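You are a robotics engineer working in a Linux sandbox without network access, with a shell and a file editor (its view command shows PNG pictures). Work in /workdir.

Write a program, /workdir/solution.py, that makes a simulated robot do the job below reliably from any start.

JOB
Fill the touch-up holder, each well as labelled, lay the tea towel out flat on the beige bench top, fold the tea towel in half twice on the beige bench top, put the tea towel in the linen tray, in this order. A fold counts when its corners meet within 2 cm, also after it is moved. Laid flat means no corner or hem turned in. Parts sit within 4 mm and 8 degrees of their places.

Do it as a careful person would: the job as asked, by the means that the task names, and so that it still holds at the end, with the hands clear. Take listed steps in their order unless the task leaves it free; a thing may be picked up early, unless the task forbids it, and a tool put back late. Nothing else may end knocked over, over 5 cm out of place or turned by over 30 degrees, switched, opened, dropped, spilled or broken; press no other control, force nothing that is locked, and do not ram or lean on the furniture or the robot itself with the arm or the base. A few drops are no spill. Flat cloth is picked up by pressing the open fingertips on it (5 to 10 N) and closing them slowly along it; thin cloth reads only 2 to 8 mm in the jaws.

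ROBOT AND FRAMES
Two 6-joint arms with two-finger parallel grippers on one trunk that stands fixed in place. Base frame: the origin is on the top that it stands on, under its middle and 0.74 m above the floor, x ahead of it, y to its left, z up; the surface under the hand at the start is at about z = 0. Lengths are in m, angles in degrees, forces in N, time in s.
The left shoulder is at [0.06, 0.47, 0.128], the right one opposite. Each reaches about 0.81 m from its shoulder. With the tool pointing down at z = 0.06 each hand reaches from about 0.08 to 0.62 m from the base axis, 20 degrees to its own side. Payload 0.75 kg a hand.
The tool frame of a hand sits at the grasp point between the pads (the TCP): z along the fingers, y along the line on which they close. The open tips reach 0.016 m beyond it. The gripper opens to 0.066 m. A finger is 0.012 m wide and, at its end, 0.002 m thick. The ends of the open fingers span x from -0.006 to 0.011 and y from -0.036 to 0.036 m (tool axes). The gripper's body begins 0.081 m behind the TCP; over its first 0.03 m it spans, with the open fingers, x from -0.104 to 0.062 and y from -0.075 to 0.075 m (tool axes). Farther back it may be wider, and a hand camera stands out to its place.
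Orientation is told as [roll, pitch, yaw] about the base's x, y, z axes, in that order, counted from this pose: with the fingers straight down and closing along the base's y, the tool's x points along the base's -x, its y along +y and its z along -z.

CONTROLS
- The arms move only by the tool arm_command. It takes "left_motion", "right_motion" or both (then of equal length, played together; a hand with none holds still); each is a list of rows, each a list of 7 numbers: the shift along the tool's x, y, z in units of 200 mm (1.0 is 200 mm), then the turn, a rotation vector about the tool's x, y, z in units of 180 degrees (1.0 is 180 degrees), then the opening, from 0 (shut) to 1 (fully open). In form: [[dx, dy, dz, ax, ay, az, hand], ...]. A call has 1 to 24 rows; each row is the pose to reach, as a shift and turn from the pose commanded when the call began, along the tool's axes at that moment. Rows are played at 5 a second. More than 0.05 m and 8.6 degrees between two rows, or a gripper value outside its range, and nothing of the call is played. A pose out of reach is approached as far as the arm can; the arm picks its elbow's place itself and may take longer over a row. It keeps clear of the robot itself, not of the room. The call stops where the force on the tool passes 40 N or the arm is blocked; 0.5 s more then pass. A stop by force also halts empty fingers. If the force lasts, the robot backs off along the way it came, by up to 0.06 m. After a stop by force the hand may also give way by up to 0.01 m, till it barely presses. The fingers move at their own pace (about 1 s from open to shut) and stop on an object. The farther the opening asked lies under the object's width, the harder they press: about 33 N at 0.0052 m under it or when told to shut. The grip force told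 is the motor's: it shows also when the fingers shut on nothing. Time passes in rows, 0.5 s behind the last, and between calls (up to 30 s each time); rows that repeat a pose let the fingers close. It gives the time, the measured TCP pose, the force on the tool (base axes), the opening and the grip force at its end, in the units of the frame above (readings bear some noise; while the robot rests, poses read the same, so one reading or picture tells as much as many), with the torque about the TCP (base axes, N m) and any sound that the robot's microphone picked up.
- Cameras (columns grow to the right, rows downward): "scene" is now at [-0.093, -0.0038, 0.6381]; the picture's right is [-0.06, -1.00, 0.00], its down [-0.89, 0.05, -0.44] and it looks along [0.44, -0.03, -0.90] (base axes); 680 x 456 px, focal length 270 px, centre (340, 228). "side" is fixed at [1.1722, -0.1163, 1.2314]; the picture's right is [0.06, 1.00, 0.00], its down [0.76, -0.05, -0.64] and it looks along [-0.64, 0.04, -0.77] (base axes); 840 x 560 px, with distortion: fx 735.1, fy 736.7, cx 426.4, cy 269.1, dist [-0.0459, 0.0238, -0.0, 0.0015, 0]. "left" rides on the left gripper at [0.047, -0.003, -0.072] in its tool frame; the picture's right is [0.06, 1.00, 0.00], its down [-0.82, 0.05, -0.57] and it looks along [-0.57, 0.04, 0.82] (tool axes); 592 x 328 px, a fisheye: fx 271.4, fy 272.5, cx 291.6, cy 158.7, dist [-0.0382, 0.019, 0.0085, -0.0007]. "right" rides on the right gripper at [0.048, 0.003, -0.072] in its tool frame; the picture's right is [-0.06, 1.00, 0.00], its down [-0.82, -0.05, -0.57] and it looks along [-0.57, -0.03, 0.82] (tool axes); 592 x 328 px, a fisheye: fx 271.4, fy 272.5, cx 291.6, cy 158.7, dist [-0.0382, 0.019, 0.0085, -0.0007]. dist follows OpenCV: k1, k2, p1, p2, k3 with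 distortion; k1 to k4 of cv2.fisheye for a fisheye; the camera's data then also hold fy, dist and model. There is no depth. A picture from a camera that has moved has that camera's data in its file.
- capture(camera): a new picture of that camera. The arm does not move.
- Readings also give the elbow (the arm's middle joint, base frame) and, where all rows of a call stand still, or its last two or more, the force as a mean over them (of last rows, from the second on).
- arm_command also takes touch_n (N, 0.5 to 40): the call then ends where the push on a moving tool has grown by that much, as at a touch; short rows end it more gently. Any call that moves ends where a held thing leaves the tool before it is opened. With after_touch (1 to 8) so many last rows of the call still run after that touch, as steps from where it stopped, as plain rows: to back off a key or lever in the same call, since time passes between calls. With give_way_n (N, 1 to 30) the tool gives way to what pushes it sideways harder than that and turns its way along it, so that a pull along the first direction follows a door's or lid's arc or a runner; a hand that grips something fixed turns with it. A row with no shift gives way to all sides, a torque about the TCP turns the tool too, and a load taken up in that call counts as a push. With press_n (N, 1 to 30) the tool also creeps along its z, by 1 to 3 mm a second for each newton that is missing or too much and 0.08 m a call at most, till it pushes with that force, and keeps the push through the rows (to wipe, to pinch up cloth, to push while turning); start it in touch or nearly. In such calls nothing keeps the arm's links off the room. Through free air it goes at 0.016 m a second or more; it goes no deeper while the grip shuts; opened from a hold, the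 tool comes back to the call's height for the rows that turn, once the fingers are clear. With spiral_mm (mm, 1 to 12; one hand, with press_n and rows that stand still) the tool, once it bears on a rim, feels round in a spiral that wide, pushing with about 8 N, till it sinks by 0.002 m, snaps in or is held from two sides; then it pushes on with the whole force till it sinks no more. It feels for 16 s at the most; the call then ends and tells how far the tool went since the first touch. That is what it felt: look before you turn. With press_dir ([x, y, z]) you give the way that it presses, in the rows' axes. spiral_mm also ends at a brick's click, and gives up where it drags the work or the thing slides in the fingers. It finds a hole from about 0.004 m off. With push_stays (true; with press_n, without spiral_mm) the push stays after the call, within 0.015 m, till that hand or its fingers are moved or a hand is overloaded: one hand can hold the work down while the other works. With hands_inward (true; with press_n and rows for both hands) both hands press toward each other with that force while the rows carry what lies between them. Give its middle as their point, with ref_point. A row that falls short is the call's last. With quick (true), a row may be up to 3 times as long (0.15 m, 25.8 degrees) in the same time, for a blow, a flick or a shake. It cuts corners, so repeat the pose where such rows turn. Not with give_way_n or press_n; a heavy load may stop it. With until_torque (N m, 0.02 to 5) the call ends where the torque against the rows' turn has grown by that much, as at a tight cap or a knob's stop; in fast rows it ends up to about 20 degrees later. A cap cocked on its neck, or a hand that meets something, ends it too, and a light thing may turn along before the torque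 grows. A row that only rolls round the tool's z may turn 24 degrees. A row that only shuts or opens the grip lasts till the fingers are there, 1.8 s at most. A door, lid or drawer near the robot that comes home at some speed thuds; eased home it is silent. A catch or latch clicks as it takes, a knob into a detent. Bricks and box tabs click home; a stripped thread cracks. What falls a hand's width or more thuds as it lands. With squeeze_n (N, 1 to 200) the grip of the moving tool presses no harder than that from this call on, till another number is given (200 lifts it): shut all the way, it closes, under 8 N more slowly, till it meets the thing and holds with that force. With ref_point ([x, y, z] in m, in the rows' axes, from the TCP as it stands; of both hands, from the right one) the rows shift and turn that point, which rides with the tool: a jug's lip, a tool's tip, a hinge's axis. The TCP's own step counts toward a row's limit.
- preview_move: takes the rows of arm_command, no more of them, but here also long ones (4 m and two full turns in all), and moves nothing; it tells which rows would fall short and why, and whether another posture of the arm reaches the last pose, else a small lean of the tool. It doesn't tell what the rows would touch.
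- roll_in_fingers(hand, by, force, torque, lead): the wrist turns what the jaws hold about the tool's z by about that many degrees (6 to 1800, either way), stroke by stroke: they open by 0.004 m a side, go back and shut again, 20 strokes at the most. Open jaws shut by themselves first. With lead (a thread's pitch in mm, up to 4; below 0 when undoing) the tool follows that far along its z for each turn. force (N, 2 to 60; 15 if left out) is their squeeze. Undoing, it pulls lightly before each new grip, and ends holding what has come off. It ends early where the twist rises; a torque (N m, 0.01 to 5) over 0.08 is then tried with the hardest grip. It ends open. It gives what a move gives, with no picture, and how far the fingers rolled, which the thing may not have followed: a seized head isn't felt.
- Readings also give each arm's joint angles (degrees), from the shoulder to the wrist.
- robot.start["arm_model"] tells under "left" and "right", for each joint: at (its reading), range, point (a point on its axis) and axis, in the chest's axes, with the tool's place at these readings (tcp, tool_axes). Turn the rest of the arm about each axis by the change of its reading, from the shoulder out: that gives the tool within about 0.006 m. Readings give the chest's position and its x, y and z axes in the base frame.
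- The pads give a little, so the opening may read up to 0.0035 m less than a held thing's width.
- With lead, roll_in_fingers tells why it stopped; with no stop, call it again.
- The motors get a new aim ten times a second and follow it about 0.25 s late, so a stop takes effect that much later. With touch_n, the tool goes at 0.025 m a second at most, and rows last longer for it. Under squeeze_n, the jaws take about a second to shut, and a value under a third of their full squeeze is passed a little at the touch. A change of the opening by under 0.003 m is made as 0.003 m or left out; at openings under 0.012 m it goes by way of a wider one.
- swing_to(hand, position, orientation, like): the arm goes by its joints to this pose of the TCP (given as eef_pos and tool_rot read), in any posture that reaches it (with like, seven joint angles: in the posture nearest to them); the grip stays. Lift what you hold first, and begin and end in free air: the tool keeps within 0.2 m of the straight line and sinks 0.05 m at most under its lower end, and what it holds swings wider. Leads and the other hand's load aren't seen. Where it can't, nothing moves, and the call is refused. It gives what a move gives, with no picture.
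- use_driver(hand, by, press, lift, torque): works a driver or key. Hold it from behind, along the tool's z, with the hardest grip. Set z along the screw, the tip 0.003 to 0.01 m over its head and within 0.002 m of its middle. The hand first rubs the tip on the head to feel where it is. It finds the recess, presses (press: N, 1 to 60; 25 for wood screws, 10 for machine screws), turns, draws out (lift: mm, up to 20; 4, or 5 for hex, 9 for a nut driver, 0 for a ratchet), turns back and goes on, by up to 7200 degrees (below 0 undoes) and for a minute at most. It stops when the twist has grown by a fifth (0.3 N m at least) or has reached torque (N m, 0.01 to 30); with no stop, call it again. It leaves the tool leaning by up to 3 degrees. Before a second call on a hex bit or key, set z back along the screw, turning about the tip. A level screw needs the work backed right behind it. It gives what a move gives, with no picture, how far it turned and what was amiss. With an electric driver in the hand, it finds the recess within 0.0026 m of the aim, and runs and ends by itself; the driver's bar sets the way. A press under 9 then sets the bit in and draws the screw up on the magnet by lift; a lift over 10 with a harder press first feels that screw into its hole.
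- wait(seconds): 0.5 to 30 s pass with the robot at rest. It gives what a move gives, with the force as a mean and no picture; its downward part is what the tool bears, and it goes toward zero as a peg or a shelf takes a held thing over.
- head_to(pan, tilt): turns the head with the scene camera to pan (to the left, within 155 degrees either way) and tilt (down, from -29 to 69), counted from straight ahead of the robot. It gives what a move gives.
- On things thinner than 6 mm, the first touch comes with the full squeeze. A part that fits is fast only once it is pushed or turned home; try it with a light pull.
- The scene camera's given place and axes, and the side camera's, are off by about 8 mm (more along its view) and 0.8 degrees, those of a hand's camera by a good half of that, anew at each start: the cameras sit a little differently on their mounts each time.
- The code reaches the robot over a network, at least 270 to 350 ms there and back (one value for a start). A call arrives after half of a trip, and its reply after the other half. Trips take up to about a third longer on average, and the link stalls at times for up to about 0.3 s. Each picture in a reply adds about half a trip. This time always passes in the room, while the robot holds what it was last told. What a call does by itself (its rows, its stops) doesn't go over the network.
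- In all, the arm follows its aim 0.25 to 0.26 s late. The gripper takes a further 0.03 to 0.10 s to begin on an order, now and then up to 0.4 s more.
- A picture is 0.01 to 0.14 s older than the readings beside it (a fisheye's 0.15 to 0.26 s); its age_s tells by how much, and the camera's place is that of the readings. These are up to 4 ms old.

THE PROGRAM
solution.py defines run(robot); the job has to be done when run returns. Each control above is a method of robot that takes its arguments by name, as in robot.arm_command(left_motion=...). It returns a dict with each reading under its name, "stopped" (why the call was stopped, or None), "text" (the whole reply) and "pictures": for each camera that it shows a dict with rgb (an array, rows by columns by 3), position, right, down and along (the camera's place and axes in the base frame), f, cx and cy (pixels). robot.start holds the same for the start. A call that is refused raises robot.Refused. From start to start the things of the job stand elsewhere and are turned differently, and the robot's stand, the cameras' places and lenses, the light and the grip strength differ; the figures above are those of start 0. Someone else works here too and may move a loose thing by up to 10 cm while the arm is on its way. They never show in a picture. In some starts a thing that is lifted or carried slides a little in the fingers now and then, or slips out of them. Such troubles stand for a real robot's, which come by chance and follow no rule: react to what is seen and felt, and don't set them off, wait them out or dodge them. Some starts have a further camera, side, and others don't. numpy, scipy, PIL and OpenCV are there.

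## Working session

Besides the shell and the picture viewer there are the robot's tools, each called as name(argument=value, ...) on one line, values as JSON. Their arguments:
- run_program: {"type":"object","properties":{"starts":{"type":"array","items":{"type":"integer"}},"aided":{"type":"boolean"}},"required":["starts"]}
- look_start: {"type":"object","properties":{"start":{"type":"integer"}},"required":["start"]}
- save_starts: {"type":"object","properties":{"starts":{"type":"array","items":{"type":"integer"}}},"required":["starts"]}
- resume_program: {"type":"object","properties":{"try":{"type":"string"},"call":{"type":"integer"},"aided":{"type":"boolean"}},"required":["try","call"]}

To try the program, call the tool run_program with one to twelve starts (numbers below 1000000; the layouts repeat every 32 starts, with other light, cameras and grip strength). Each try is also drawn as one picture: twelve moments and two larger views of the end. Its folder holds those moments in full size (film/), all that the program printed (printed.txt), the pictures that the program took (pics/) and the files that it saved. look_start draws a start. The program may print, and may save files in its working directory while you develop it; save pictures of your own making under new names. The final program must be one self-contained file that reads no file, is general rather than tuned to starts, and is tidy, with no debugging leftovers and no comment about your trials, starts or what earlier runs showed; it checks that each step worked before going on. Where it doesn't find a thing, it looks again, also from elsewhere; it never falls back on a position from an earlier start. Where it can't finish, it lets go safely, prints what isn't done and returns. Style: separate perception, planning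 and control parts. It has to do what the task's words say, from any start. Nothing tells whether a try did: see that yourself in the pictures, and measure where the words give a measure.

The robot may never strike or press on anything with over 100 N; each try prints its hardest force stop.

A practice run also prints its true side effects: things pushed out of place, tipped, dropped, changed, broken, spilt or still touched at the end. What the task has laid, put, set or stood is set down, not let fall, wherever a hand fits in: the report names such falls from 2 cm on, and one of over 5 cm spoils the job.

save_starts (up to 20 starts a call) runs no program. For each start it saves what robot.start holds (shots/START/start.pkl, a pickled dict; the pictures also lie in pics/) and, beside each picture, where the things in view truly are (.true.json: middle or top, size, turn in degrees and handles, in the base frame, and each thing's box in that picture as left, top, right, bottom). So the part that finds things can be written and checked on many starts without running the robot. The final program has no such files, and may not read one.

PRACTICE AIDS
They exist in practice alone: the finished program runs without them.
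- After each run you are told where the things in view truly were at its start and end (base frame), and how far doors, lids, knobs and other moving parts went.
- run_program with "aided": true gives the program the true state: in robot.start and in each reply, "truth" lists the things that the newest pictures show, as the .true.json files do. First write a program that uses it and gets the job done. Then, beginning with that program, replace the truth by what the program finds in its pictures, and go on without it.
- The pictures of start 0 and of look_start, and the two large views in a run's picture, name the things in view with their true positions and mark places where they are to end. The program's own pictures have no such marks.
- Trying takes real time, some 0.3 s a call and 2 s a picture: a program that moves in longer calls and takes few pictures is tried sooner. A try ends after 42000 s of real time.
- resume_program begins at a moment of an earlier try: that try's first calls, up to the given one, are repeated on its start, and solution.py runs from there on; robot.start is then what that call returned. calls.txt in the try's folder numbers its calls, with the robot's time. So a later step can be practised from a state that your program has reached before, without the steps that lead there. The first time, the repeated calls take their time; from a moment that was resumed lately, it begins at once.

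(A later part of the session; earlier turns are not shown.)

```bash
cd /workdir && cat src/00_head.py src/40_control.py src/41_control_cloth.py
```

```text
"""Fill the touch-up holder, lay the tea towel flat, fold it twice and put it in the linen tray.

The file has five parts: geometry, perception, planning, control and the job itself.
Lengths are in metres and angles in radians unless a name or a call says degrees.
"""
import contextlib
import copy
import functools
import itertools
from collections import defaultdict, namedtuple

import cv2
import numpy as np
from scipy import ndimage
from scipy.optimize import least_squares
from scipy.spatial import cKDTree
from scipy.spatial.transform import Rotation
import os, pickle, sys, time  # dev
np.set_printoptions(suppress=True, precision=4, linewidth=200, legacy='1.25')  # dev
DEV = dict(n=0, t=0.0, f=None, calls=0, robot=None)  # dev
def log(*a):  # dev
    if DEV['f'] is None: DEV['f'] = open('log.txt', 'a') if DEV['robot'] else sys.stdout  # dev
    print('[%d %.0f]' % (DEV['calls'], DEV['t']), *[x.item() if isinstance(x, np.generic) else x for x in a], file=DEV['f'], flush=True)  # dev
def dump(name, obj):  # dev
    if DEV['robot']: pickle.dump(obj, open('d%04d_%s.pkl' % (DEV['calls'], name), 'wb'))  # dev
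def show(name, rgb):  # dev
    if DEV['robot']: cv2.imwrite('v%04d_%s.jpg' % (DEV['calls'], name), np.ascontiguousarray(rgb[..., ::-1]))  # dev
def show_edges(name, view):  # dev
    im = np.where(view.blocked[..., None] > 0, view.rgb // 2 + np.uint8([40, 0, 0]), view.rgb).astype(np.uint8)  # dev
    im = cv2.resize(im, None, fx=2, fy=2, interpolation=cv2.INTER_CUBIC)  # dev
    for (u, v), ok in zip(*DEV['edges']): cv2.circle(im, (int((u * 2 + .5) * 8), int((v * 2 + .5) * 8)), 8, (0, 255, 0) if ok else (255, 0, 0), -1, shift=3)  # dev
    show(name, im); return im  # dev
def view_state(v): return {k: (tuple(x) if isinstance(x, Pose) else x) for k, x in vars(v).items() if k != 'colour'}  # dev


# ======================================================================================
# Control: moving the arms and taking pictures
# ======================================================================================

ROW_TIME = 0.2
MAX_ROWS = 24
MAX_STEP = 0.045
MAX_TURN = np.radians(8.0)


class Trouble(Exception):
    """A step could not be done."""


class Arm:
    """One arm's latest readings and the pose that it was last told to take."""

    def __init__(self, side, reply):
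        self.side = side
        self.kinematics = Kinematics(side)
        self.note(reply)
        self.command, self.command_known = self.read, False
        self.told_gap = min(self.gap, FULL_GAP)
        self.mount = None

    def note(self, reply):
        def reading(name):
            return np.array(reply[self.side + "_" + name], float)

        R = Rotation.from_euler("xyz", reading("tool_rot"), degrees=True).as_matrix() @ FINGERS_DOWN
        self.read = Pose(reading("eef_pos"), R)
        self.angles = reading("joint angles")
        self.joints = self.kinematics.from_readings(self.angles)
        self.gap = float(reading("finger_gap"))
        self.force, self.torque = reading("contact_force"), reading("ft_torque")

    @property
    def pose(self):
        """Where the tool truly is."""
        return self.kinematics.true_pose(self.read, self.joints)

    @property
    def aim(self):
        """Where the tool would truly be if it followed its command exactly."""
        return self.kinematics.true_pose(self.command, self.kinematics.inverse(self.command))

    @property
    def tip(self):
        return tip_of(self.pose)

    @property
    def down(self):
        """The way down in the axes of the next call's rows."""
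        return (-UP @ self.command.R).tolist()

    def parts(self):
        return arm_parts(self.kinematics, self.joints + self.kinematics.joint_errors, self.gap)

    def rows(self, poses, gaps):
        steps = [relative(self.command, pose) for pose in poses]
        return [[*(step.p / 0.2).tolist(), *(Rotation.from_matrix(step.R).as_rotvec() / np.pi).tolist(),
                 float(np.clip(gap / FULL_GAP, 0, 1))] for step, gap in zip(steps, gaps)]


def timed(routes, speed):
    """Poses, one a row, along routes of equally many corners that are to be travelled together."""
    def rows_needed(a, b):
        return max(length(b.p - a.p) / min(speed * ROW_TIME, MAX_STEP), length(turn_between(a.R, b.R)) / MAX_TURN)

    needs = np.max([[rows_needed(a, b) for a, b in zip(route, route[1:])] for route in routes], axis=0)
    reached = np.append(0.0, np.cumsum(needs + 1e-6))
    count = int(np.ceil(reached[-1]))
    places = np.interp(np.arange(1, count + 1) / count * reached[-1], reached, np.arange(len(reached)))
    legs = np.minimum(places.astype(int), len(needs) - 1)
    return [[blend(route[leg], route[leg + 1], place - leg) for leg, place in zip(legs, places)] for route in routes]


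class Rig:
    """The robot's controls, in true poses."""

    def __init__(self, robot):
        self.robot = robot
        self.left, self.right = self.arms = [Arm(side, robot.start) for side in ("left", "right")]
        self.head_mount = Pose(np.zeros(3), np.eye(3))
        self.bench_colours = defaultdict(list)
        DEV['robot'] = robot; DEV['rig'] = self  # dev

    def call(self, control, **arguments):
        DEV['calls'] += 1  # dev
        try:
            reply = getattr(self.robot, control)(**arguments)
        except self.robot.Refused as refusal:
            log('   REFUSED', control, refusal)  # dev
            raise Trouble(f"the robot refused a call: {refusal}") from None
        if "left_eef_pos" in reply:
            for arm in self.arms:
                arm.note(reply)
        DEV['t'] = reply.get('t', DEV['t']); DEV['reply'] = reply  # dev
        if reply.get('truth'): DEV.setdefault('truth', {}).update({t['name']: t for t in reply['truth']})  # dev
        if reply['stopped']: log('   stopped:', reply['stopped'])  # dev
        return reply

    def play(self, tracks, gaps, **options):
        """Plays each arm's poses (as read) with its openings; returns why it stopped early, if it did."""
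        count = len(next(iter(tracks.values())))
        size = int(np.ceil(count / np.ceil(count / MAX_ROWS)))
        for first in range(0, count, size):
            part = slice(first, first + size)
            motions = {arm.side + "_motion": arm.rows(poses[part], gaps[arm][part]) for arm, poses in tracks.items()}
            reply = self.call("arm_command", **motions, **options)
            stopped = reply["stopped"] or next((key for key in reply if "out of reach" in key), None)
            if stopped and not reply["stopped"]: log('   SHORT', stopped, reply[stopped])  # dev
            for arm, poses in tracks.items():
                arm.command, arm.told_gap = poses[part][-1], gaps[arm][part][-1]
                if stopped or "press_n" in options:
                    arm.command, arm.command_known = arm.read, False
            if stopped:
                return stopped
        return None

    def travel(self, routes, speed=0.22, gap=None, rest=0, **options):
        """Takes each arm through its true poses; rest rows at the end stand still."""
        tracks = timed([[arm.command] + [arm.kinematics.read_pose(pose) for pose in route]
                        for arm, route in routes.items()], speed)
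        tracks = {arm: track + track[-1:] * rest for arm, track in zip(routes, tracks)}
        gaps = {arm: [arm.told_gap if gap is None else gap] * len(track) for arm, track in tracks.items()}
        return self.play(tracks, gaps, **options)

    def move(self, arm, *route, **options):
        return self.travel({arm: route}, **options)

    def shift(self, arm, offset, **options):
        """Moves the command by an offset in base axes."""
        aim = arm.aim
        return self.move(arm, Pose(aim.p + offset, aim.R), **options)

    def home_in(self, arm, goal, **options):
        """Moves so that the tool itself comes to the goal, if it trails its command as it does now."""
        aim, pose = arm.aim, arm.pose
        return self.move(arm, Pose(goal.p + aim.p - pose.p, aim.R @ pose.R.T @ goal.R), **options)

    def grip(self, arms, gap, rows=1, **options):
        """Takes the fingers to a gap, evenly over some rows."""
        gaps = {arm: np.linspace(min(arm.gap, FULL_GAP), gap, rows + 1)[1:] for arm in arms}
        return self.play({arm: [arm.command] * rows for arm in arms}, gaps, **options)

    def swing(self, arm, pose):
        """Goes to a nearby pose by the joints, which also makes the command known again."""
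        read = arm.kinematics.read_pose(pose)
        orientation = Rotation.from_matrix(read.R @ FINGERS_DOWN).as_euler("xyz", degrees=True)
        stopped = self.call("swing_to", hand=arm.side, position=read.p.tolist(), orientation=orientation.tolist(),
                            like=arm.angles.tolist())["stopped"]
        arm.command, arm.command_known = (arm.read, False) if stopped else (read, True)
        return stopped

    def regain_command(self, arm):
        if not arm.command_known:
            with contextlib.suppress(Trouble):
                self.swing(arm, arm.aim)

    def capture(self, camera):
        return View(self.call("capture", camera=camera)["pictures"][camera])

    def _balanced(self, view, camera, bare_bench):
        """Sets a view's colours by the bench in it if that lies bare, or else by the camera's earlier pictures."""
        earlier = self.bench_colours[camera]
        bench = bench_colour_in(view) if bare_bench or not earlier else None
        if bench is None:
            bench = np.median(earlier or [BENCH_COLOUR], axis=0)
        else:
            earlier.append(bench)
        balance(view, bench)
        DEV['view'] = view  # dev
        return view

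    def look(self, arm, bare_bench=True):
        """A picture from an arm's hand camera, with the robot's own parts marked as in the way."""
        view = self.capture(arm.side)
        view.pose = compose(arm.pose, arm.mount or relative(arm.read, view.given))
        block(view, [placed(arm.pose, part) for part in finger_parts(arm.gap)], margin=4)
        block(view, self.other(arm).parts())
        return self._balanced(view, arm.side, bare_bench)

    def overview(self, bare_bench=True):
        """A picture from the head camera, with the arms marked as in the way."""
        view = self.capture("scene")
        view.pose = compose(view.given, self.head_mount)
        block(view, self.left.parts() + self.right.parts())
        return self._balanced(view, "scene", bare_bench)

    def other(self, arm):
        return self.right if arm is self.left else self.left


# ======================================================================================
# Control: touching, pinching and laying cloth
# ======================================================================================

EMPTY_GAP = 0.0009


class ClothHands:
    """The moves of the two hands on cloth."""

    def __init__(self, rig):
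        self.rig, self.room = rig, None

    @staticmethod
    def hand(arm):
        return Hand(arm.kinematics, arm.aim)

    def both(self):
        return [self.hand(arm) for arm in self.rig.arms]

    def go_to(self, arm, goal, gap):
        route = plan_transfer(self.room, self.hand(arm), goal, max(gap, arm.gap), self.hand(self.rig.other(arm)))
        stopped = self.rig.move(arm, *route, gap=gap, rest=2)
        self.rig.regain_command(arm)
        if stopped:
            raise Trouble(f"the {arm.side} arm was stopped on its way")

    def park(self, *arms):
        for arm in sorted(arms, key=lambda arm: arm.kinematics.mirror * arm.tip[1]):
            goal = parking_pose(arm.kinematics)
            if length(arm.aim.p - goal.p) > 0.03:
                self.go_to(arm, goal, FULL_GAP)

    def rise(self, arms, height):
        self.rig.travel({arm: [moved(arm.aim, height * UP)] for arm in arms}, speed=0.1, rest=1)
        for arm in arms:
            self.rig.regain_command(arm)

    # Taking hold

    def touch(self, arm, goal):
        """Comes down from over the goal till the fingertips bear."""
        self.rig.home_in(arm, moved(goal, 0.018 * UP), speed=0.05)
        self.rig.home_in(arm, moved(goal, -0.012 * UP), touch_n=5)

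    def touch_exactly(self, arm, goal):
        """Touches down, and again while the fingers are off the goal along the line on which they close."""
        across, shift = goal.R[:, 1], np.zeros(3)
        for attempt in range(4):
            self.touch(arm, moved(goal, shift))
            miss = (arm.tip - tip_of(goal)) @ across
            log('   touch', arm.side, 'miss %.1f' % (miss * 1000), ((arm.tip - tip_of(goal)) * 1000).round(1))  # dev
            if abs(miss) < 0.0018 + 0.0005 * attempt or attempt == 3:
                return
            shift -= 0.8 * miss * across
            self.rise([arm], HOVER)

    def press(self, arm, force, tilt=0.0):
        """Presses the fingertips down, after tilting the line between them by an angle; the push stays."""
        goal = pivoted(arm.command, tip_of(arm.command), np.append(np.zeros(3), tilt * self.tilt_axis(arm.command)))
        self.rig.play({arm: [goal] * 3}, {arm: [arm.told_gap] * 3}, press_n=force, press_dir=arm.down, push_stays=True)

    @staticmethod
    def tilt_axis(pose):
        return unit(np.cross(pose.R[:, 1], UP))

    def level(self, arm, force):
        """Presses, and tilts the hand till both fingertips bear about alike."""
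        step, limits, nudge = 0.0, {}, np.radians(0.35)
        hist = []  # dev
        for attempt in range(7):
            self.press(arm, force, step)
            tilt = np.arcsin(arm.pose.R[2, 1])
            lopsided = -(arm.torque @ self.tilt_axis(arm.pose)) / max(arm.force[2], 3.0) / (arm.gap / 2)
            hist.append('%.2f/%.2f/%.0f' % (np.degrees(tilt), lopsided, arm.force[2]))  # dev
            side, step = np.sign(lopsided), 0.0
            if abs(lopsided) < 0.5:
                if arm.force[2] <= 0.5 * force:
                    continue
                if abs(tilt) < 0.02:
                    break
            limits[side] = tilt
            if len(limits) == 2:
                step = -side * np.clip(np.ptp(list(limits.values())) / 2, 0.002, 0.008)
            else:
                step = -side * max(tilt * side + 0.5 * nudge, nudge * (1 + 0.5 * attempt))
        log('   level', arm.side, *hist, 'at', arm.tip)  # dev

    def shut(self, arms, force):
        """Closes the fingers slowly along the cloth while they press on it."""
        for _ in range(5):
            rows = max(1, int(max(arm.gap for arm in arms) / 0.004))
            way = dict(press_dir=arms[0].down) if len(arms) == 1 else {}
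            stopped = self.rig.grip(arms, 0.0, rows=rows, press_n=force, **way)
            if not stopped and max(arm.gap for arm in arms) < 0.01:
                return

    # Moving with the cloth

    @staticmethod
    def check_carried(arms, stopped):
        if any(arm.gap < EMPTY_GAP for arm in arms):
            raise Trouble("the towel slipped out of the fingers")
        if stopped:
            raise Trouble("an arm was stopped with the towel")

    def carry(self, routes, speed, rest=0):
        """Takes holding hands along their routes."""
        self.check_carried(routes, self.rig.travel(routes, speed=speed, rest=rest))

    def carry_pair(self, routes, speed, rest=0):
        self.carry(dict(zip(self.rig.arms, routes)), speed, rest)

    def lay(self, routes):
        """Takes holding hands through their poses one by one, making up for how far they sag."""
        for poses in zip(*routes.values()):
            sags = [np.clip(arm.aim.p[2] - arm.pose.p[2], -0.005, 0.035) for arm in routes]
            steps = {arm: [moved(pose, sag * UP)] for arm, pose, sag in zip(routes, poses, sags)}
            stopped = self.rig.travel(steps, speed=0.08)
            if stopped and max(arm.tip[2] for arm in routes) < 0.065:
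                return
            self.check_carried(routes, stopped)
            log('     lay', *[(arm.tip * 1000).round() for arm in routes], 'want z %.0f' % (tip_of(poses[0])[2] * 1000), *[arm.gap for arm in routes])  # dev

    def pull_taut(self, step, longest, ease=0.002):
        """Draws the holding hands apart till the cloth holds them back, and eases off; returns their span."""
        left, right = self.rig.arms
        lags = []
        spans = []  # dev
        while length(left.tip - right.tip) < longest and len(lags) < 25:
            outward = at(unit((left.tip - right.tip)[:2]), 0.0)
            self.carry_pair([[moved(left.aim, step * outward)], [moved(right.aim, -step * outward)]], 0.03, rest=1)
            lags.append((left.command.p - left.read.p - right.command.p + right.read.p) @ outward)
            spans.append(length(left.tip - right.tip))  # dev
            if len(lags) > 2 and lags[-1] - min(lags[1:][-5:]) > 0.9 * step:
                self.carry_pair([[moved(left.aim, -ease * outward)], [moved(right.aim, ease * outward)]], 0.03)
                break
        log('   pull', np.round(spans, 3), np.round(lags, 4) * 1000, left.gap, right.gap)  # dev
        return length(left.tip - right.tip)

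    def slide(self, routes, force):
        """Sets shut fingers on the cloth at the start of their routes and drags it along."""
        for arm, route in routes.items():
            self.go_to(arm, moved(route[0], HOVER * UP), 0.0)
        for arm, route in routes.items():
            self.touch(arm, route[0])
        misses = {arm: arm.tip - tip_of(route[0]) for arm, route in routes.items()}
        for poses in list(zip(*routes.values()))[1:]:
            steps = {arm: [moved(pose, at(misses[arm], arm.tip[2] - tip_of(pose)[2]))] for arm, pose in zip(routes, poses)}
            if self.rig.travel(steps, speed=0.06, press_n=force):
                raise Trouble("an arm was stopped while it slid the towel")
        self.rise(list(routes), 0.04)

    def scoop(self, arm, scoop):
        """Slides the lower finger under a fold's edge and shuts the upper one onto it."""
        self.go_to(arm, moved(scoop.before, HOVER * UP), SCOOP_GAP)
        self.touch(arm, scoop.before)
        self.rig.grip([arm], SCOOP_GAP, rows=3, press_n=2, press_dir=arm.down)
        shares = np.arange(1, 9) / 8
        ahead = at(scoop.under.p - arm.pose.p, 0.0)
        self.rig.play({arm: [moved(arm.command, share * ahead) for share in shares]}, {arm: [SCOOP_GAP] * 8},
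                      press_n=2, press_dir=arm.down)
        log('   under', ((arm.pose.p - scoop.under.p) * 1000).round(1))  # dev
        self.rig.play({arm: [moved(arm.command, share * (scoop.shut.p - scoop.under.p)) for share in shares]},
                      {arm: SCOOP_GAP * (1 - shares)})
        self.rig.grip([arm], 0.0, rows=3)

    # Letting go

    def let_go(self, arms):
        self.rig.grip(arms, 0.05, rows=4)
        self.rise(arms, 0.08)

    def slip_off(self, arm, aside=0.0):
        """Lets go of a fold's edge that lies on the bench, and draws the fingers out of it."""
        self.rig.regain_command(arm)
        self.rig.move(arm, moved(arm.aim, 0.012 * UP), speed=0.01, gap=0.04)
        self.rig.move(arm, moved(arm.aim, aside - 0.04 * arm.aim.R[:, 2]), speed=0.04, rest=1)

    def give_up_hold(self):
        """Lowers whatever the hands still hold onto the lane, and lets go."""
        shut = [arm for arm in self.rig.arms if arm.told_gap == 0]
        routes = {}
        for arm in shut:
            if arm.tip[2] > 0.06 and arm.gap > EMPTY_GAP:
                self.rig.regain_command(arm)
                lane = self.room.lane
                place = np.clip(arm.tip[:2], [0.2, lane - 0.2], [0.4, lane + 0.18])
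                routes[arm] = holding_route(self.hand(arm), [at(place, max(0.7 * arm.tip[2], 0.06)), at(place, 0.05)])
        if routes:
            self.rig.travel(routes, speed=0.12)
        if shut:
            self.rig.travel({arm: [moved(arm.aim, 0.012 * UP)] for arm in shut}, speed=0.01, gap=0.04)
        low = [arm for arm in self.rig.arms if arm.tip[2] < 0.08 or arm in shut]
        if low:
            self.rise(low, 0.05)
```

```bash
cd /workdir && cat src/20_see_base.py src/23_see_towel.py
```

```text
# ======================================================================================
# Perception: colours, edges and the robot's own body
# ======================================================================================

BENCH_COLOUR = np.array([170.0, 150.0, 112.0], np.float32)
POST_RADIUS = 0.03
FOOT_RADIUS = 0.115


def ring(radius, z, count=16):
    return at(radius * direction(np.arange(count) * 2 * np.pi / count), z)


def box(*axes):
    return np.array(list(itertools.product(*axes)), float)


def finger_parts(gap):
    """Convex parts of the two fingers, as points in the tool frame."""
    sections = [(0.016, -0.003, 0.010, 0.003), (-0.025, -0.016, 0.017, 0.021),
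                (-0.045, -0.021, 0.024, 0.040), (-0.081, -0.026, 0.028, 0.044)]
    parts = []
    for side in (-1, 1):
        cuts = [box((x0, x1), (side * gap / 2, side * (gap / 2 + thick)), (z,)) for z, x0, x1, thick in sections]
        parts += [np.vstack(pair) for pair in zip(cuts, cuts[1:])]
    return parts


def hand_parts():
    """Convex parts of the hand behind the fingers: its body, its camera and the wrist."""
    return [box((-0.104, 0.062), (-0.03, 0.03), (-0.081, -0.135)),
            box((-0.035, 0.035), (-0.078, 0.078), (-0.081, -0.135)),
            box((0.030, 0.070), (-0.022, 0.022), (-0.062, -0.10)),
            box((-0.04, 0.04), (-0.04, 0.04), (-0.135, -0.23))]


def arm_parts(kinematics, joints, gap):
    """Convex parts of an arm from its shoulder outward, in the base frame."""
    elbow, wrist, tool = kinematics.links(joints)
    ball = np.vstack([ring(1.0, 0.0, 8), ring(0.7, 0.7, 8), ring(0.7, -0.7, 8), [UP, -UP]])
    links = [np.vstack([kinematics.shoulder + 0.05 * ball, elbow + 0.055 * ball]),
             np.vstack([elbow + 0.05 * ball, wrist + 0.045 * ball])]
    return links + [placed(tool, part) for part in hand_parts() + finger_parts(gap)]


def foot_parts(kinematics):
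    foot = at(kinematics.shoulder, 0.0)
    return [foot + ring(FOOT_RADIUS, 0.01), foot + np.vstack([ring(0.075, 0.0), ring(0.07, 0.16)])]


def block(view, parts, margin=2):
    """Marks these convex bodies, grown by a margin in pixels, as hiding what lies behind."""
    mask = np.zeros_like(view.blocked)
    for part in parts:
        mask |= view.outline_of(part)
    view.blocked |= cv2.dilate(mask, np.ones((2 * margin + 1,) * 2, np.uint8))


def bench_colour_in(view):
    """The bench top's colour in this picture, or None where too little of it shows."""
    rows, cols = np.mgrid[:view.rgb.shape[0]:4, :view.rgb.shape[1]:4]
    spot = view.on_level(np.stack([cols, rows], -1), 0.0)
    colour = view.rgb[rows, cols].astype(np.float32)
    r, g, b = np.moveaxis(colour, -1, 0)
    on_bench = (spot[..., 0] > -0.03) & (spot[..., 0] < 0.55) & (np.abs(spot[..., 1] + 0.05) < 0.55)
    beige = (g > 0.8 * r) & (g < 1.02 * r) & (b > 0.5 * r) & (b < 0.9 * g) & (r > 70)
    good = on_bench & beige & (view.blocked[rows, cols] == 0)
    if good.sum() < 150:
        return None
    lit = colour[good][r[good] >= np.percentile(r[good], 30)]
    return np.median(lit, axis=0)


def balance(view, bench):
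    """Gives the view its colours as they would be if the bench had its standard colour."""
    view.colour = cv2.GaussianBlur(view.rgb.astype(np.float32), (0, 0), 0.6) * (BENCH_COLOUR / bench)


def chromaticity(colour):
    colour = np.asarray(colour, np.float32) + 4.0
    return colour / colour.sum(axis=-1, keepdims=True)


def likeness(colours, colour, hue_tolerance, darkest=0.55, brightest=1.35):
    """From 0 to 1, how well pixels fit a colour under more or less light."""
    hue = length(chromaticity(colours) - chromaticity(colour)) / hue_tolerance
    light = np.log((colours.sum(axis=-1) + 1) / np.sum(colour))
    off = (light - np.clip(light, np.log(darkest), np.log(brightest))) / 0.12
    return np.exp(-0.5 * (hue ** 2 + off ** 2) ** 2).astype(np.float32)


class Chart:
    """A grid on a level plane, onto which pictures are drawn as seen from straight above."""

    def __init__(self, low, high, cell):
        self.low, self.cell = np.asarray(low, float)[:2], cell
        self.shape = tuple(np.round((np.asarray(high)[:2] - self.low) / cell).astype(int) + 1)
        self.places = self.low + cell * np.stack(np.indices(self.shape), axis=-1)

    @classmethod
    def around(cls, centre, reach, cell):
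        reach = cell * np.ceil(reach / cell)
        return cls(np.asarray(centre)[:2] - reach, np.asarray(centre)[:2] + reach, cell)

    def draw(self, view, image, z):
        """The image on this grid at height z, and where the view sees the grid."""
        uv = view.project(at(self.places, z))
        return view.sample(image, uv), view.sees(uv)

    def read(self, grid, xy, order=1):
        index = np.moveaxis((np.asarray(xy)[..., :2] - self.low) / self.cell, -1, 0)
        flat = ndimage.map_coordinates(grid.astype(np.float32), index.reshape(2, -1), order=order)
        return flat.reshape(index.shape[1:])


def blue_tint(colours):
    """How blue pixels are, and how far that blue tends from cyan (0) to violet (1)."""
    r, g, b = np.moveaxis(chromaticity(colours), -1, 0)
    return b - r, (b - g) / np.maximum(b - r, 0.02)


def largest_patch(mask):
    labels, count = ndimage.label(mask)
    if count == 0:
        return np.zeros(mask.shape, bool)
    return labels == np.bincount(labels[labels > 0]).argmax()


def find_bench(view):
    """The bench top's far edge (x) and its left edge (y), from the head camera."""
    def edge(low, high, axis):
        chart = Chart(low, high, 0.004)
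        steps = []
        for slant in np.radians(np.arange(-3, 3.1, 0.5)):
            middle = chart.places.mean(axis=(0, 1))
            uv = view.project(at(middle + (chart.places - middle) @ about_z(slant)[:2, :2], 0.0))
            colours, seen = np.moveaxis(view.sample(view.colour, uv), axis, 0), np.moveaxis(view.sees(uv), axis, 0)
            beige = likeness(colours[:-4], BENCH_COLOUR, 0.03, 0.55, 1.6) * seen[:-4] * seen[4:]
            step = np.minimum(length(colours[4:] - colours[:-4]), 18.0)
            steps.append((step * beige).mean(axis=1))
        steps = ndimage.uniform_filter1d(np.max(steps, axis=0), 3)
        peaks = (steps == ndimage.maximum_filter1d(steps, 9)) & (steps > 0.75 * steps.max())
        return low[axis] + chart.cell * (peaks.argmax() + 2)

    far = edge((0.40, -0.55), (0.80, 0.55), 0)
    return np.array([far, edge((far - 0.35, 0.48), (far - 0.02, 0.85), 1)])


def find_edges(view, image, uv, normals, reach):
    """Along each normal, the place within reach (pixels) where the image rises most, and that rise."""
    steps = np.linspace(-1, 1, 33) * (np.broadcast_to(reach, len(uv))[:, None] + 1.5)
    lines = uv[:, None] + steps[..., None] * normals[:, None]
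    across = left_of(normals)[:, None]

    def strip(shift):
        return sum(view.sample(image, lines + shift * normals[:, None] + k * across) for k in (-1, 0, 1)) / 3

    rise = strip(1.0) - strip(-1.0)
    if rise.ndim == 3:
        rise = length(rise)
    best = rise[:, 1:-1].argmax(axis=1) + 1
    rows = np.arange(len(uv))
    before, peak, after = rise[rows, best - 1], rise[rows, best], rise[rows, best + 1]
    fraction = np.clip(0.5 * (before - after) / np.minimum(before - 2 * peak + after, -1e-6), -1, 1)
    found = lines[rows, best] + (fraction * (steps[:, 1] - steps[:, 0]))[:, None] * normals
    usable = view.sees(found - 2 * normals) & view.sees(found + 2 * normals) & (peak >= np.maximum(before, after))
    return found, np.where(usable, peak, 0.0)


def fit_edges(view, image, model, spread, reaches, least_rise):
    """Fits a model's edges to a picture.

    model(x) gives pixel positions and the unit normals along which the image rises; spread is how far
    each parameter is expected to be from zero. Returns x and, for each edge point, whether it fits.
    """
    spread = np.asarray(spread, float)
    x = np.zeros(len(spread))
    for reach in reaches:
        uv, normals = model(x)
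        found, rise = find_edges(view, image, uv, normals, reach)
        weight = np.clip(rise / least_rise - 1, 0, 1)
        slopes = np.stack([((model(x + 0.01 * step)[0] - uv) * normals).sum(1) / 0.01
                           for step in np.diag(spread)], axis=1)
        miss = ((found - uv) * normals).sum(1)
        move, scale = np.zeros(len(x)), max(0.5, 0.3 * reach)
        for _ in range(8):
            w = 0.3 * weight / (scale ** 2 + (miss - slopes @ move) ** 2)
            move = np.linalg.solve(slopes.T @ (slopes * w[:, None]) + np.eye(len(x)),
                                   slopes.T @ (w * miss) - x / spread)
        x = x + move * spread
    return x, (weight > 0) & (np.abs(miss - slopes @ move) < 1.2)


def fingertip_edges(gap):
    """Points on the fingertips' outlines in the tool frame, and for each a point just further on."""
    points, onward = [], []
    for side in (-1, 1):
        def corner(x, thick, z):
            return np.array([x, side * (gap / 2 + thick), z])
        for a, b, count in ((corner(0.009, 0, 0.016), corner(-0.001, 0, 0.016), 6),
                            (corner(0.015, 0.0147, -0.015), corner(0.009, 0.0009, 0.016), 14),
                            (corner(-0.001, 0, 0.016), corner(-0.0147, 0.0034, -0.025), 14)):
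            line = a + np.linspace(0.15, 0.85, count)[:, None] * (b - a)
            points.append(line)
            onward.append(line - side * 0.001 * unit(b - a))
    return np.vstack(points), np.vstack(onward)


def find_camera_mount(view, given_mount, gap):
    """A hand camera's true pose in the tool frame, from where the open fingertips show; None if they do not."""
    points, onward = fingertip_edges(gap)
    shade = np.log(cv2.GaussianBlur(view.rgb.astype(np.float32).mean(axis=2), (0, 0), 0.8) + 10)

    def edges(error):
        mount = nudged(given_mount, error)
        uv, ahead = (view.pixels((p - mount.p) @ mount.R) for p in (points, onward))
        return uv, -left_of(unit(ahead - uv))

    shifts = box(*[np.arange(-0.014, 0.0141, 0.001)] * 3)
    uv = view.pixels((points - given_mount.p - shifts[:, None]) @ given_mount.R)
    normals = edges(np.zeros(6))[1]
    rise = view.sample(shade, uv + 3 * normals) - view.sample(shade, uv - 3 * normals)
    rough = np.append(shifts[np.clip(rise, -0.5, 0.5).mean(axis=1).argmax()], np.zeros(3))
    light = np.exp(shade)
    fine, fits = fit_edges(view, light, lambda x: edges(rough + x), [0.004] * 3 + [0.003] * 3, (4, 3, 2), 6.0)
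    return nudged(given_mount, rough + fine) if fits.mean() > 0.6 else None


# ======================================================================================
# Perception: the towel and the tray
# ======================================================================================

TOWEL_SIZE = np.array([0.435, 0.295])
PLAID_PITCH = 0.040
PLAID_OFFSET = 0.0045
TRAY_HALF = np.array([0.1485, 0.1185])
TRAY_HEIGHT = 0.030
TRAY_FLOOR = 0.004
SHARP_CORNER, BLUNT_CORNER = np.radians([100, 120])
CORNER_SHARES = ((1, 1), (-1, 1), (-1, -1), (1, -1))

Tip = namedtuple("Tip", "p inward angle")


class Slab(namedtuple("Slab", "centre along size shortfall")):
    """The rectangle round a piece of cloth; shortfall is the farthest that the cloth stays inside its border."""

    def place(self, along, across):
        """The point at these shares, from -1 to 1, of the half length and the half width."""
        return self.centre + (along * self.size[0] * self.along + across * self.size[1] * left_of(self.along)) / 2

    def corners(self):
        return np.array([self.place(*shares) for shares in CORNER_SHARES])

    def facing(self, way):
        """The same slab with its long axis pointing to the side of a direction."""
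        return self._replace(along=self.along * np.copysign(1.0, self.along @ way))

    def pose(self):
        return flat_pose(self.centre, heading(self.along))


class Cloth:
    """The towel in a view, drawn on a level plane as if seen from straight above."""

    def __init__(self, view, chart, z=0.003):
        self.chart, self.eye = chart, view.pose.p
        colours, self.seen = chart.draw(view, view.colour, z)
        self.colours = colours * self.seen[..., None]
        blue, _ = blue_tint(self.colours)
        near_blue = ndimage.distance_transform_edt(blue < 0.04) * chart.cell < 0.008
        labels, _ = ndimage.label(ndimage.binary_opening((blue > -0.07) & near_blue & self.seen))
        blue_areas = np.bincount(labels[blue > 0.04], minlength=labels.max() + 1) * chart.cell ** 2
        self.mask = ndimage.binary_fill_holes((labels > 0) & (blue_areas[labels] > 0.0006))
        self.points = chart.places[self.mask]
        self.area = len(self.points) * chart.cell ** 2
        DEV['cloth'] = self  # dev

    def tip_near(self, place, outward, reach=0.05):
        """The point of cloth that sticks out most near a place, or None if there is no cloth."""
        radius = 0.035
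        points = self.points[length(self.points - place) < reach + radius]
        if (length(points - place) < reach).sum() < 20:
            return None
        for _ in range(4):
            near = points[length(points - place) < reach]
            ahead = near @ outward
            tip = near[ahead > ahead.max() - 0.001].mean(axis=0)
            behind = points[length(points - tip) < radius]
            outward = unit(tip - behind.mean(axis=0))
        return Tip(tip, -outward, 2 * len(behind) * (self.chart.cell / radius) ** 2)

    def corner_near(self, place, inward):
        """A corner by the sharp edge of its blue, with its angle just behind the tip; None if there is no cloth."""
        cell, depth = self.chart.cell, 0.01
        bridged = ndimage.distance_transform_edt(blue_tint(self.colours)[0] < 0.04) * cell < 0.006
        tight = self.mask & ndimage.binary_fill_holes(ndimage.distance_transform_edt(bridged) * cell > 0.0055)
        points = self.chart.places[tight & (length(self.chart.places - place) < 0.08)]
        if len(points) < 200:
            return None
        behind = points @ inward - (points @ inward).min()
        angle = 2 * np.arctan((behind < depth).sum() * (cell / depth) ** 2)
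        return Tip(points[behind < 0.0015].mean(axis=0), inward, angle)

    def tips(self):
        """The corners of the outline."""
        cells = int(0.03 / self.chart.cell)
        disc = (length(np.stack(np.indices((2 * cells + 1,) * 2), axis=-1) - cells) <= cells).astype(np.float32)
        share = cv2.filter2D((self.mask | ~self.seen).astype(np.float32), -1, disc / disc.sum())
        share[~self.mask] = 1.0
        tips = []
        for place in self.chart.places[(share == ndimage.minimum_filter(share, 2 * cells + 1)) & (share < 0.42)]:
            around = self.points[length(self.points - place) < 0.03].mean(axis=0)
            tip = self.tip_near(place, unit(place - around), 0.02)
            if tip and all(length(tip.p - other.p) > 0.02 for other in tips):
                tips.append(tip)
        return tips

    def distance_to(self, places):
        """How far places are from the cloth; nil where they are hidden."""
        return self.chart.read(ndimage.distance_transform_edt(self.seen & ~self.mask) * self.chart.cell, places)

    def slab(self):
        centre, size, degrees = cv2.minAreaRect(self.points.astype(np.float32))
        along = direction(np.radians(degrees + 90 * (size[1] > size[0])))
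        slab = Slab(np.array(centre), along, np.sort(size)[::-1], 0.0)
        corners = slab.corners()
        border = np.linspace(corners, np.roll(corners, 1, axis=0), 40)
        return slab._replace(shortfall=self.distance_to(border).max())

    def line_at_hem(self, place, inward):
        """Where the plaid's white line that runs inward from near a place meets the hem; None if none shows."""
        offsets = np.arange(-PLAID_PITCH / 2, PLAID_PITCH / 2, 0.0005)
        depths = np.arange(0.008, 0.07, 0.002)
        inner = ndimage.binary_erosion(self.mask, iterations=int(0.003 / self.chart.cell))
        redness = self.colours[..., 0] / np.maximum(self.colours[..., 2], 1.0)
        best = (0.12, None, None)
        for slant in np.radians(np.arange(-8, 9, 2)):
            way = direction(heading(inward) + slant)
            places = place + offsets[:, None, None] * left_of(way) + depths[:, None] * way
            valid = self.chart.read(inner, places) > 0.99
            count = valid.sum(axis=1)
            profile = (self.chart.read(redness, places) * valid).sum(axis=1) / np.maximum(count, 1)
            if (count > 8).mean() > 0.6:
                rise = ndimage.gaussian_filter1d(np.where(count > 8, profile - np.median(profile[count > 8]), 0.0), 4)
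                if rise.max() > best[0]:
                    best = (rise.max(), place + offsets[rise.argmax()] * left_of(way), way)
        _, start, way = best
        if start is None:
            return None
        line = start + np.arange(-0.03, 0.03, 0.0005)[:, None] * way
        covered = self.chart.read(self.mask, line) > 0.5
        return line[covered.argmax()] if covered.any() and not covered[0] else None


Hem = namedtuple("Hem", "fault left right way")


def hem_between(left, right, middle, fault=0.0):
    """A long hem; way is 1 if it lies beyond the cloth's middle, and -1 if it lies before it."""
    blunt = sum(abs(tip.angle - SHARP_CORNER) for tip in (left, right))
    fault += max(TOWEL_SIZE[0] - length(left.p - right.p), 0.0) + 0.03 * blunt
    return Hem(fault, left, right, int(np.copysign(1, (middle - right.p) @ left_of(left.p - right.p))))


def long_hems(cloth):
    """The pairs of tips that look like the ends of a long hem."""
    hems = []
    for left, right in itertools.combinations(sorted(cloth.tips(), key=lambda tip: -tip.p[1]), 2):
        span, hem = length(left.p - right.p), unit(left.p - right.p)
        aside = (cloth.points - right.p) @ left_of(hem)
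        outside = (aside * np.sign(aside.mean()) < -0.025).mean()
        if 0.35 < span < TOWEL_SIZE[0] + 0.025 and hem[1] > 0.45 and outside < 0.2 and cloth.area > 0.08:
            hems.append(hem_between(left, right, cloth.points.mean(axis=0), 0.2 * outside))
    return hems


def lies_flat(tips):
    """Whether these four corners are sharp and as far apart as the towel is long and wide."""
    places = np.array([tip.p for tip in tips])
    short = np.tile(TOWEL_SIZE, 2) - length(places - np.roll(places, -1, axis=0))
    log('  short', (short * 1000).round(), 'angles', np.degrees([c.angle for c in tips]).round())  # dev
    return (np.abs(short) < [0.026, 0.020] * 2).all() and max(tip.angle for tip in tips) < BLUNT_CORNER


def hanging_length(cloth, hand):
    """How far the towel hangs down from a hand, by the nearest point of its outline as drawn on the bench."""
    eye, nearest = cloth.eye, cloth.points[:, 0].min(initial=cloth.chart.places[..., 0].max())
    lowest = eye[2] * (1 - (hand[0] - 0.01 - eye[0]) / (nearest - eye[0]))
    return np.clip(hand[2] - lowest, 0.25, 0.5)


def tray_parts(tray):
    sides = np.array([-1, 1])
    return [placed(tray, box(TRAY_HALF[0] * sides, TRAY_HALF[1] * sides, (0.0, TRAY_HEIGHT)))]


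def search_tray(view, bench, centre, reach, yaws, cell):
    """The tray's pose within reach of a place, by its pale inside and its bright rim, and how well they show."""
    stamp = Chart.around((0, 0), 0.21, cell)
    chart = Chart.around(centre, reach + 0.21, cell)
    colours, seen = chart.draw(view, view.colour, TRAY_HEIGHT)
    blue, _ = blue_tint(colours)
    light = np.log(colours.sum(axis=-1) + 30)
    over_bench = view.on_level(view.project(at(chart.places, TRAY_HEIGHT)), 0.0)[..., 0] < bench[0] - 0.01
    seen = ndimage.binary_erosion(seen, iterations=3) & (blue < 0.0)
    pale = np.clip((blue + 0.105) / 0.02, -1, 1) * (seen & over_bench)
    bright = np.clip((light - ndimage.gaussian_filter(light, 0.004 / cell)) / 0.04, -1, 1) * seen
    best = (-np.inf, None)
    for yaw in yaws:
        out = (np.abs(stamp.places @ about_z(yaw)[:2, :2]) - TRAY_HALF).max(axis=-1)
        zones = [(pale, (out < -0.004) & (out > -0.04), 0.25), (pale, (out > 0.004) & (out < 0.035), -0.25),
                 (bright, np.abs(out) <= max(cell / 2, 0.001), 0.5)]
        score = sum(weight * cv2.matchTemplate(feature.astype(np.float32), (zone / zone.sum()).astype(np.float32),
                                               cv2.TM_CCORR) for feature, zone, weight in zones)
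        index = np.unravel_index(score.argmax(), score.shape)
        if score[index] > best[0]:
            best = (score[index], flat_pose(chart.low + cell * np.array(index) - stamp.low, yaw))
    return best[1], best[0]


def find_tray(view, bench, centre=(0.38, -0.46), reach=0.2):
    """The tray's pose, with its long side about along x, or None."""
    rough, _ = search_tray(view, bench, centre, reach, np.radians(np.arange(-24, 25, 4)), 0.004)
    yaws = heading(rough.R[:, 0]) + np.radians(np.arange(-3, 3.1, 1))
    tray, score = search_tray(view, bench, rough.p, 0.016, yaws, 0.002)
    log('  tray', tray.p, '%.1f %.2f' % (np.degrees(heading(tray.R[:, 0])), score))  # dev
    return tray if score > 0.25 else None
def draw_cloth(cloth, tips=(), slab=None, marks=(), size=360):  # dev
    im = np.clip(cloth.colours, 0, 255).astype(np.uint8).copy(); im[cloth.mask ^ ndimage.binary_erosion(cloth.mask)] = (255, 0, 0)  # dev
    P = lambda p: tuple(int(round(x)) for x in ((np.asarray(p)[:2] - cloth.chart.low) / cloth.chart.cell)[::-1])  # dev
    for t in tips: cv2.line(im, P(t.p), P(t.p + 0.03 * t.inward), (0, 255, 0), 1)  # dev
    if slab is not None: cv2.polylines(im, [np.array([P(c) for c in slab.corners()])], True, (255, 255, 0), 1)  # dev
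    for m in marks: cv2.circle(im, P(m), 3, (255, 0, 255), 1)  # dev
    return im[::-1, ::-1]  # dev
```

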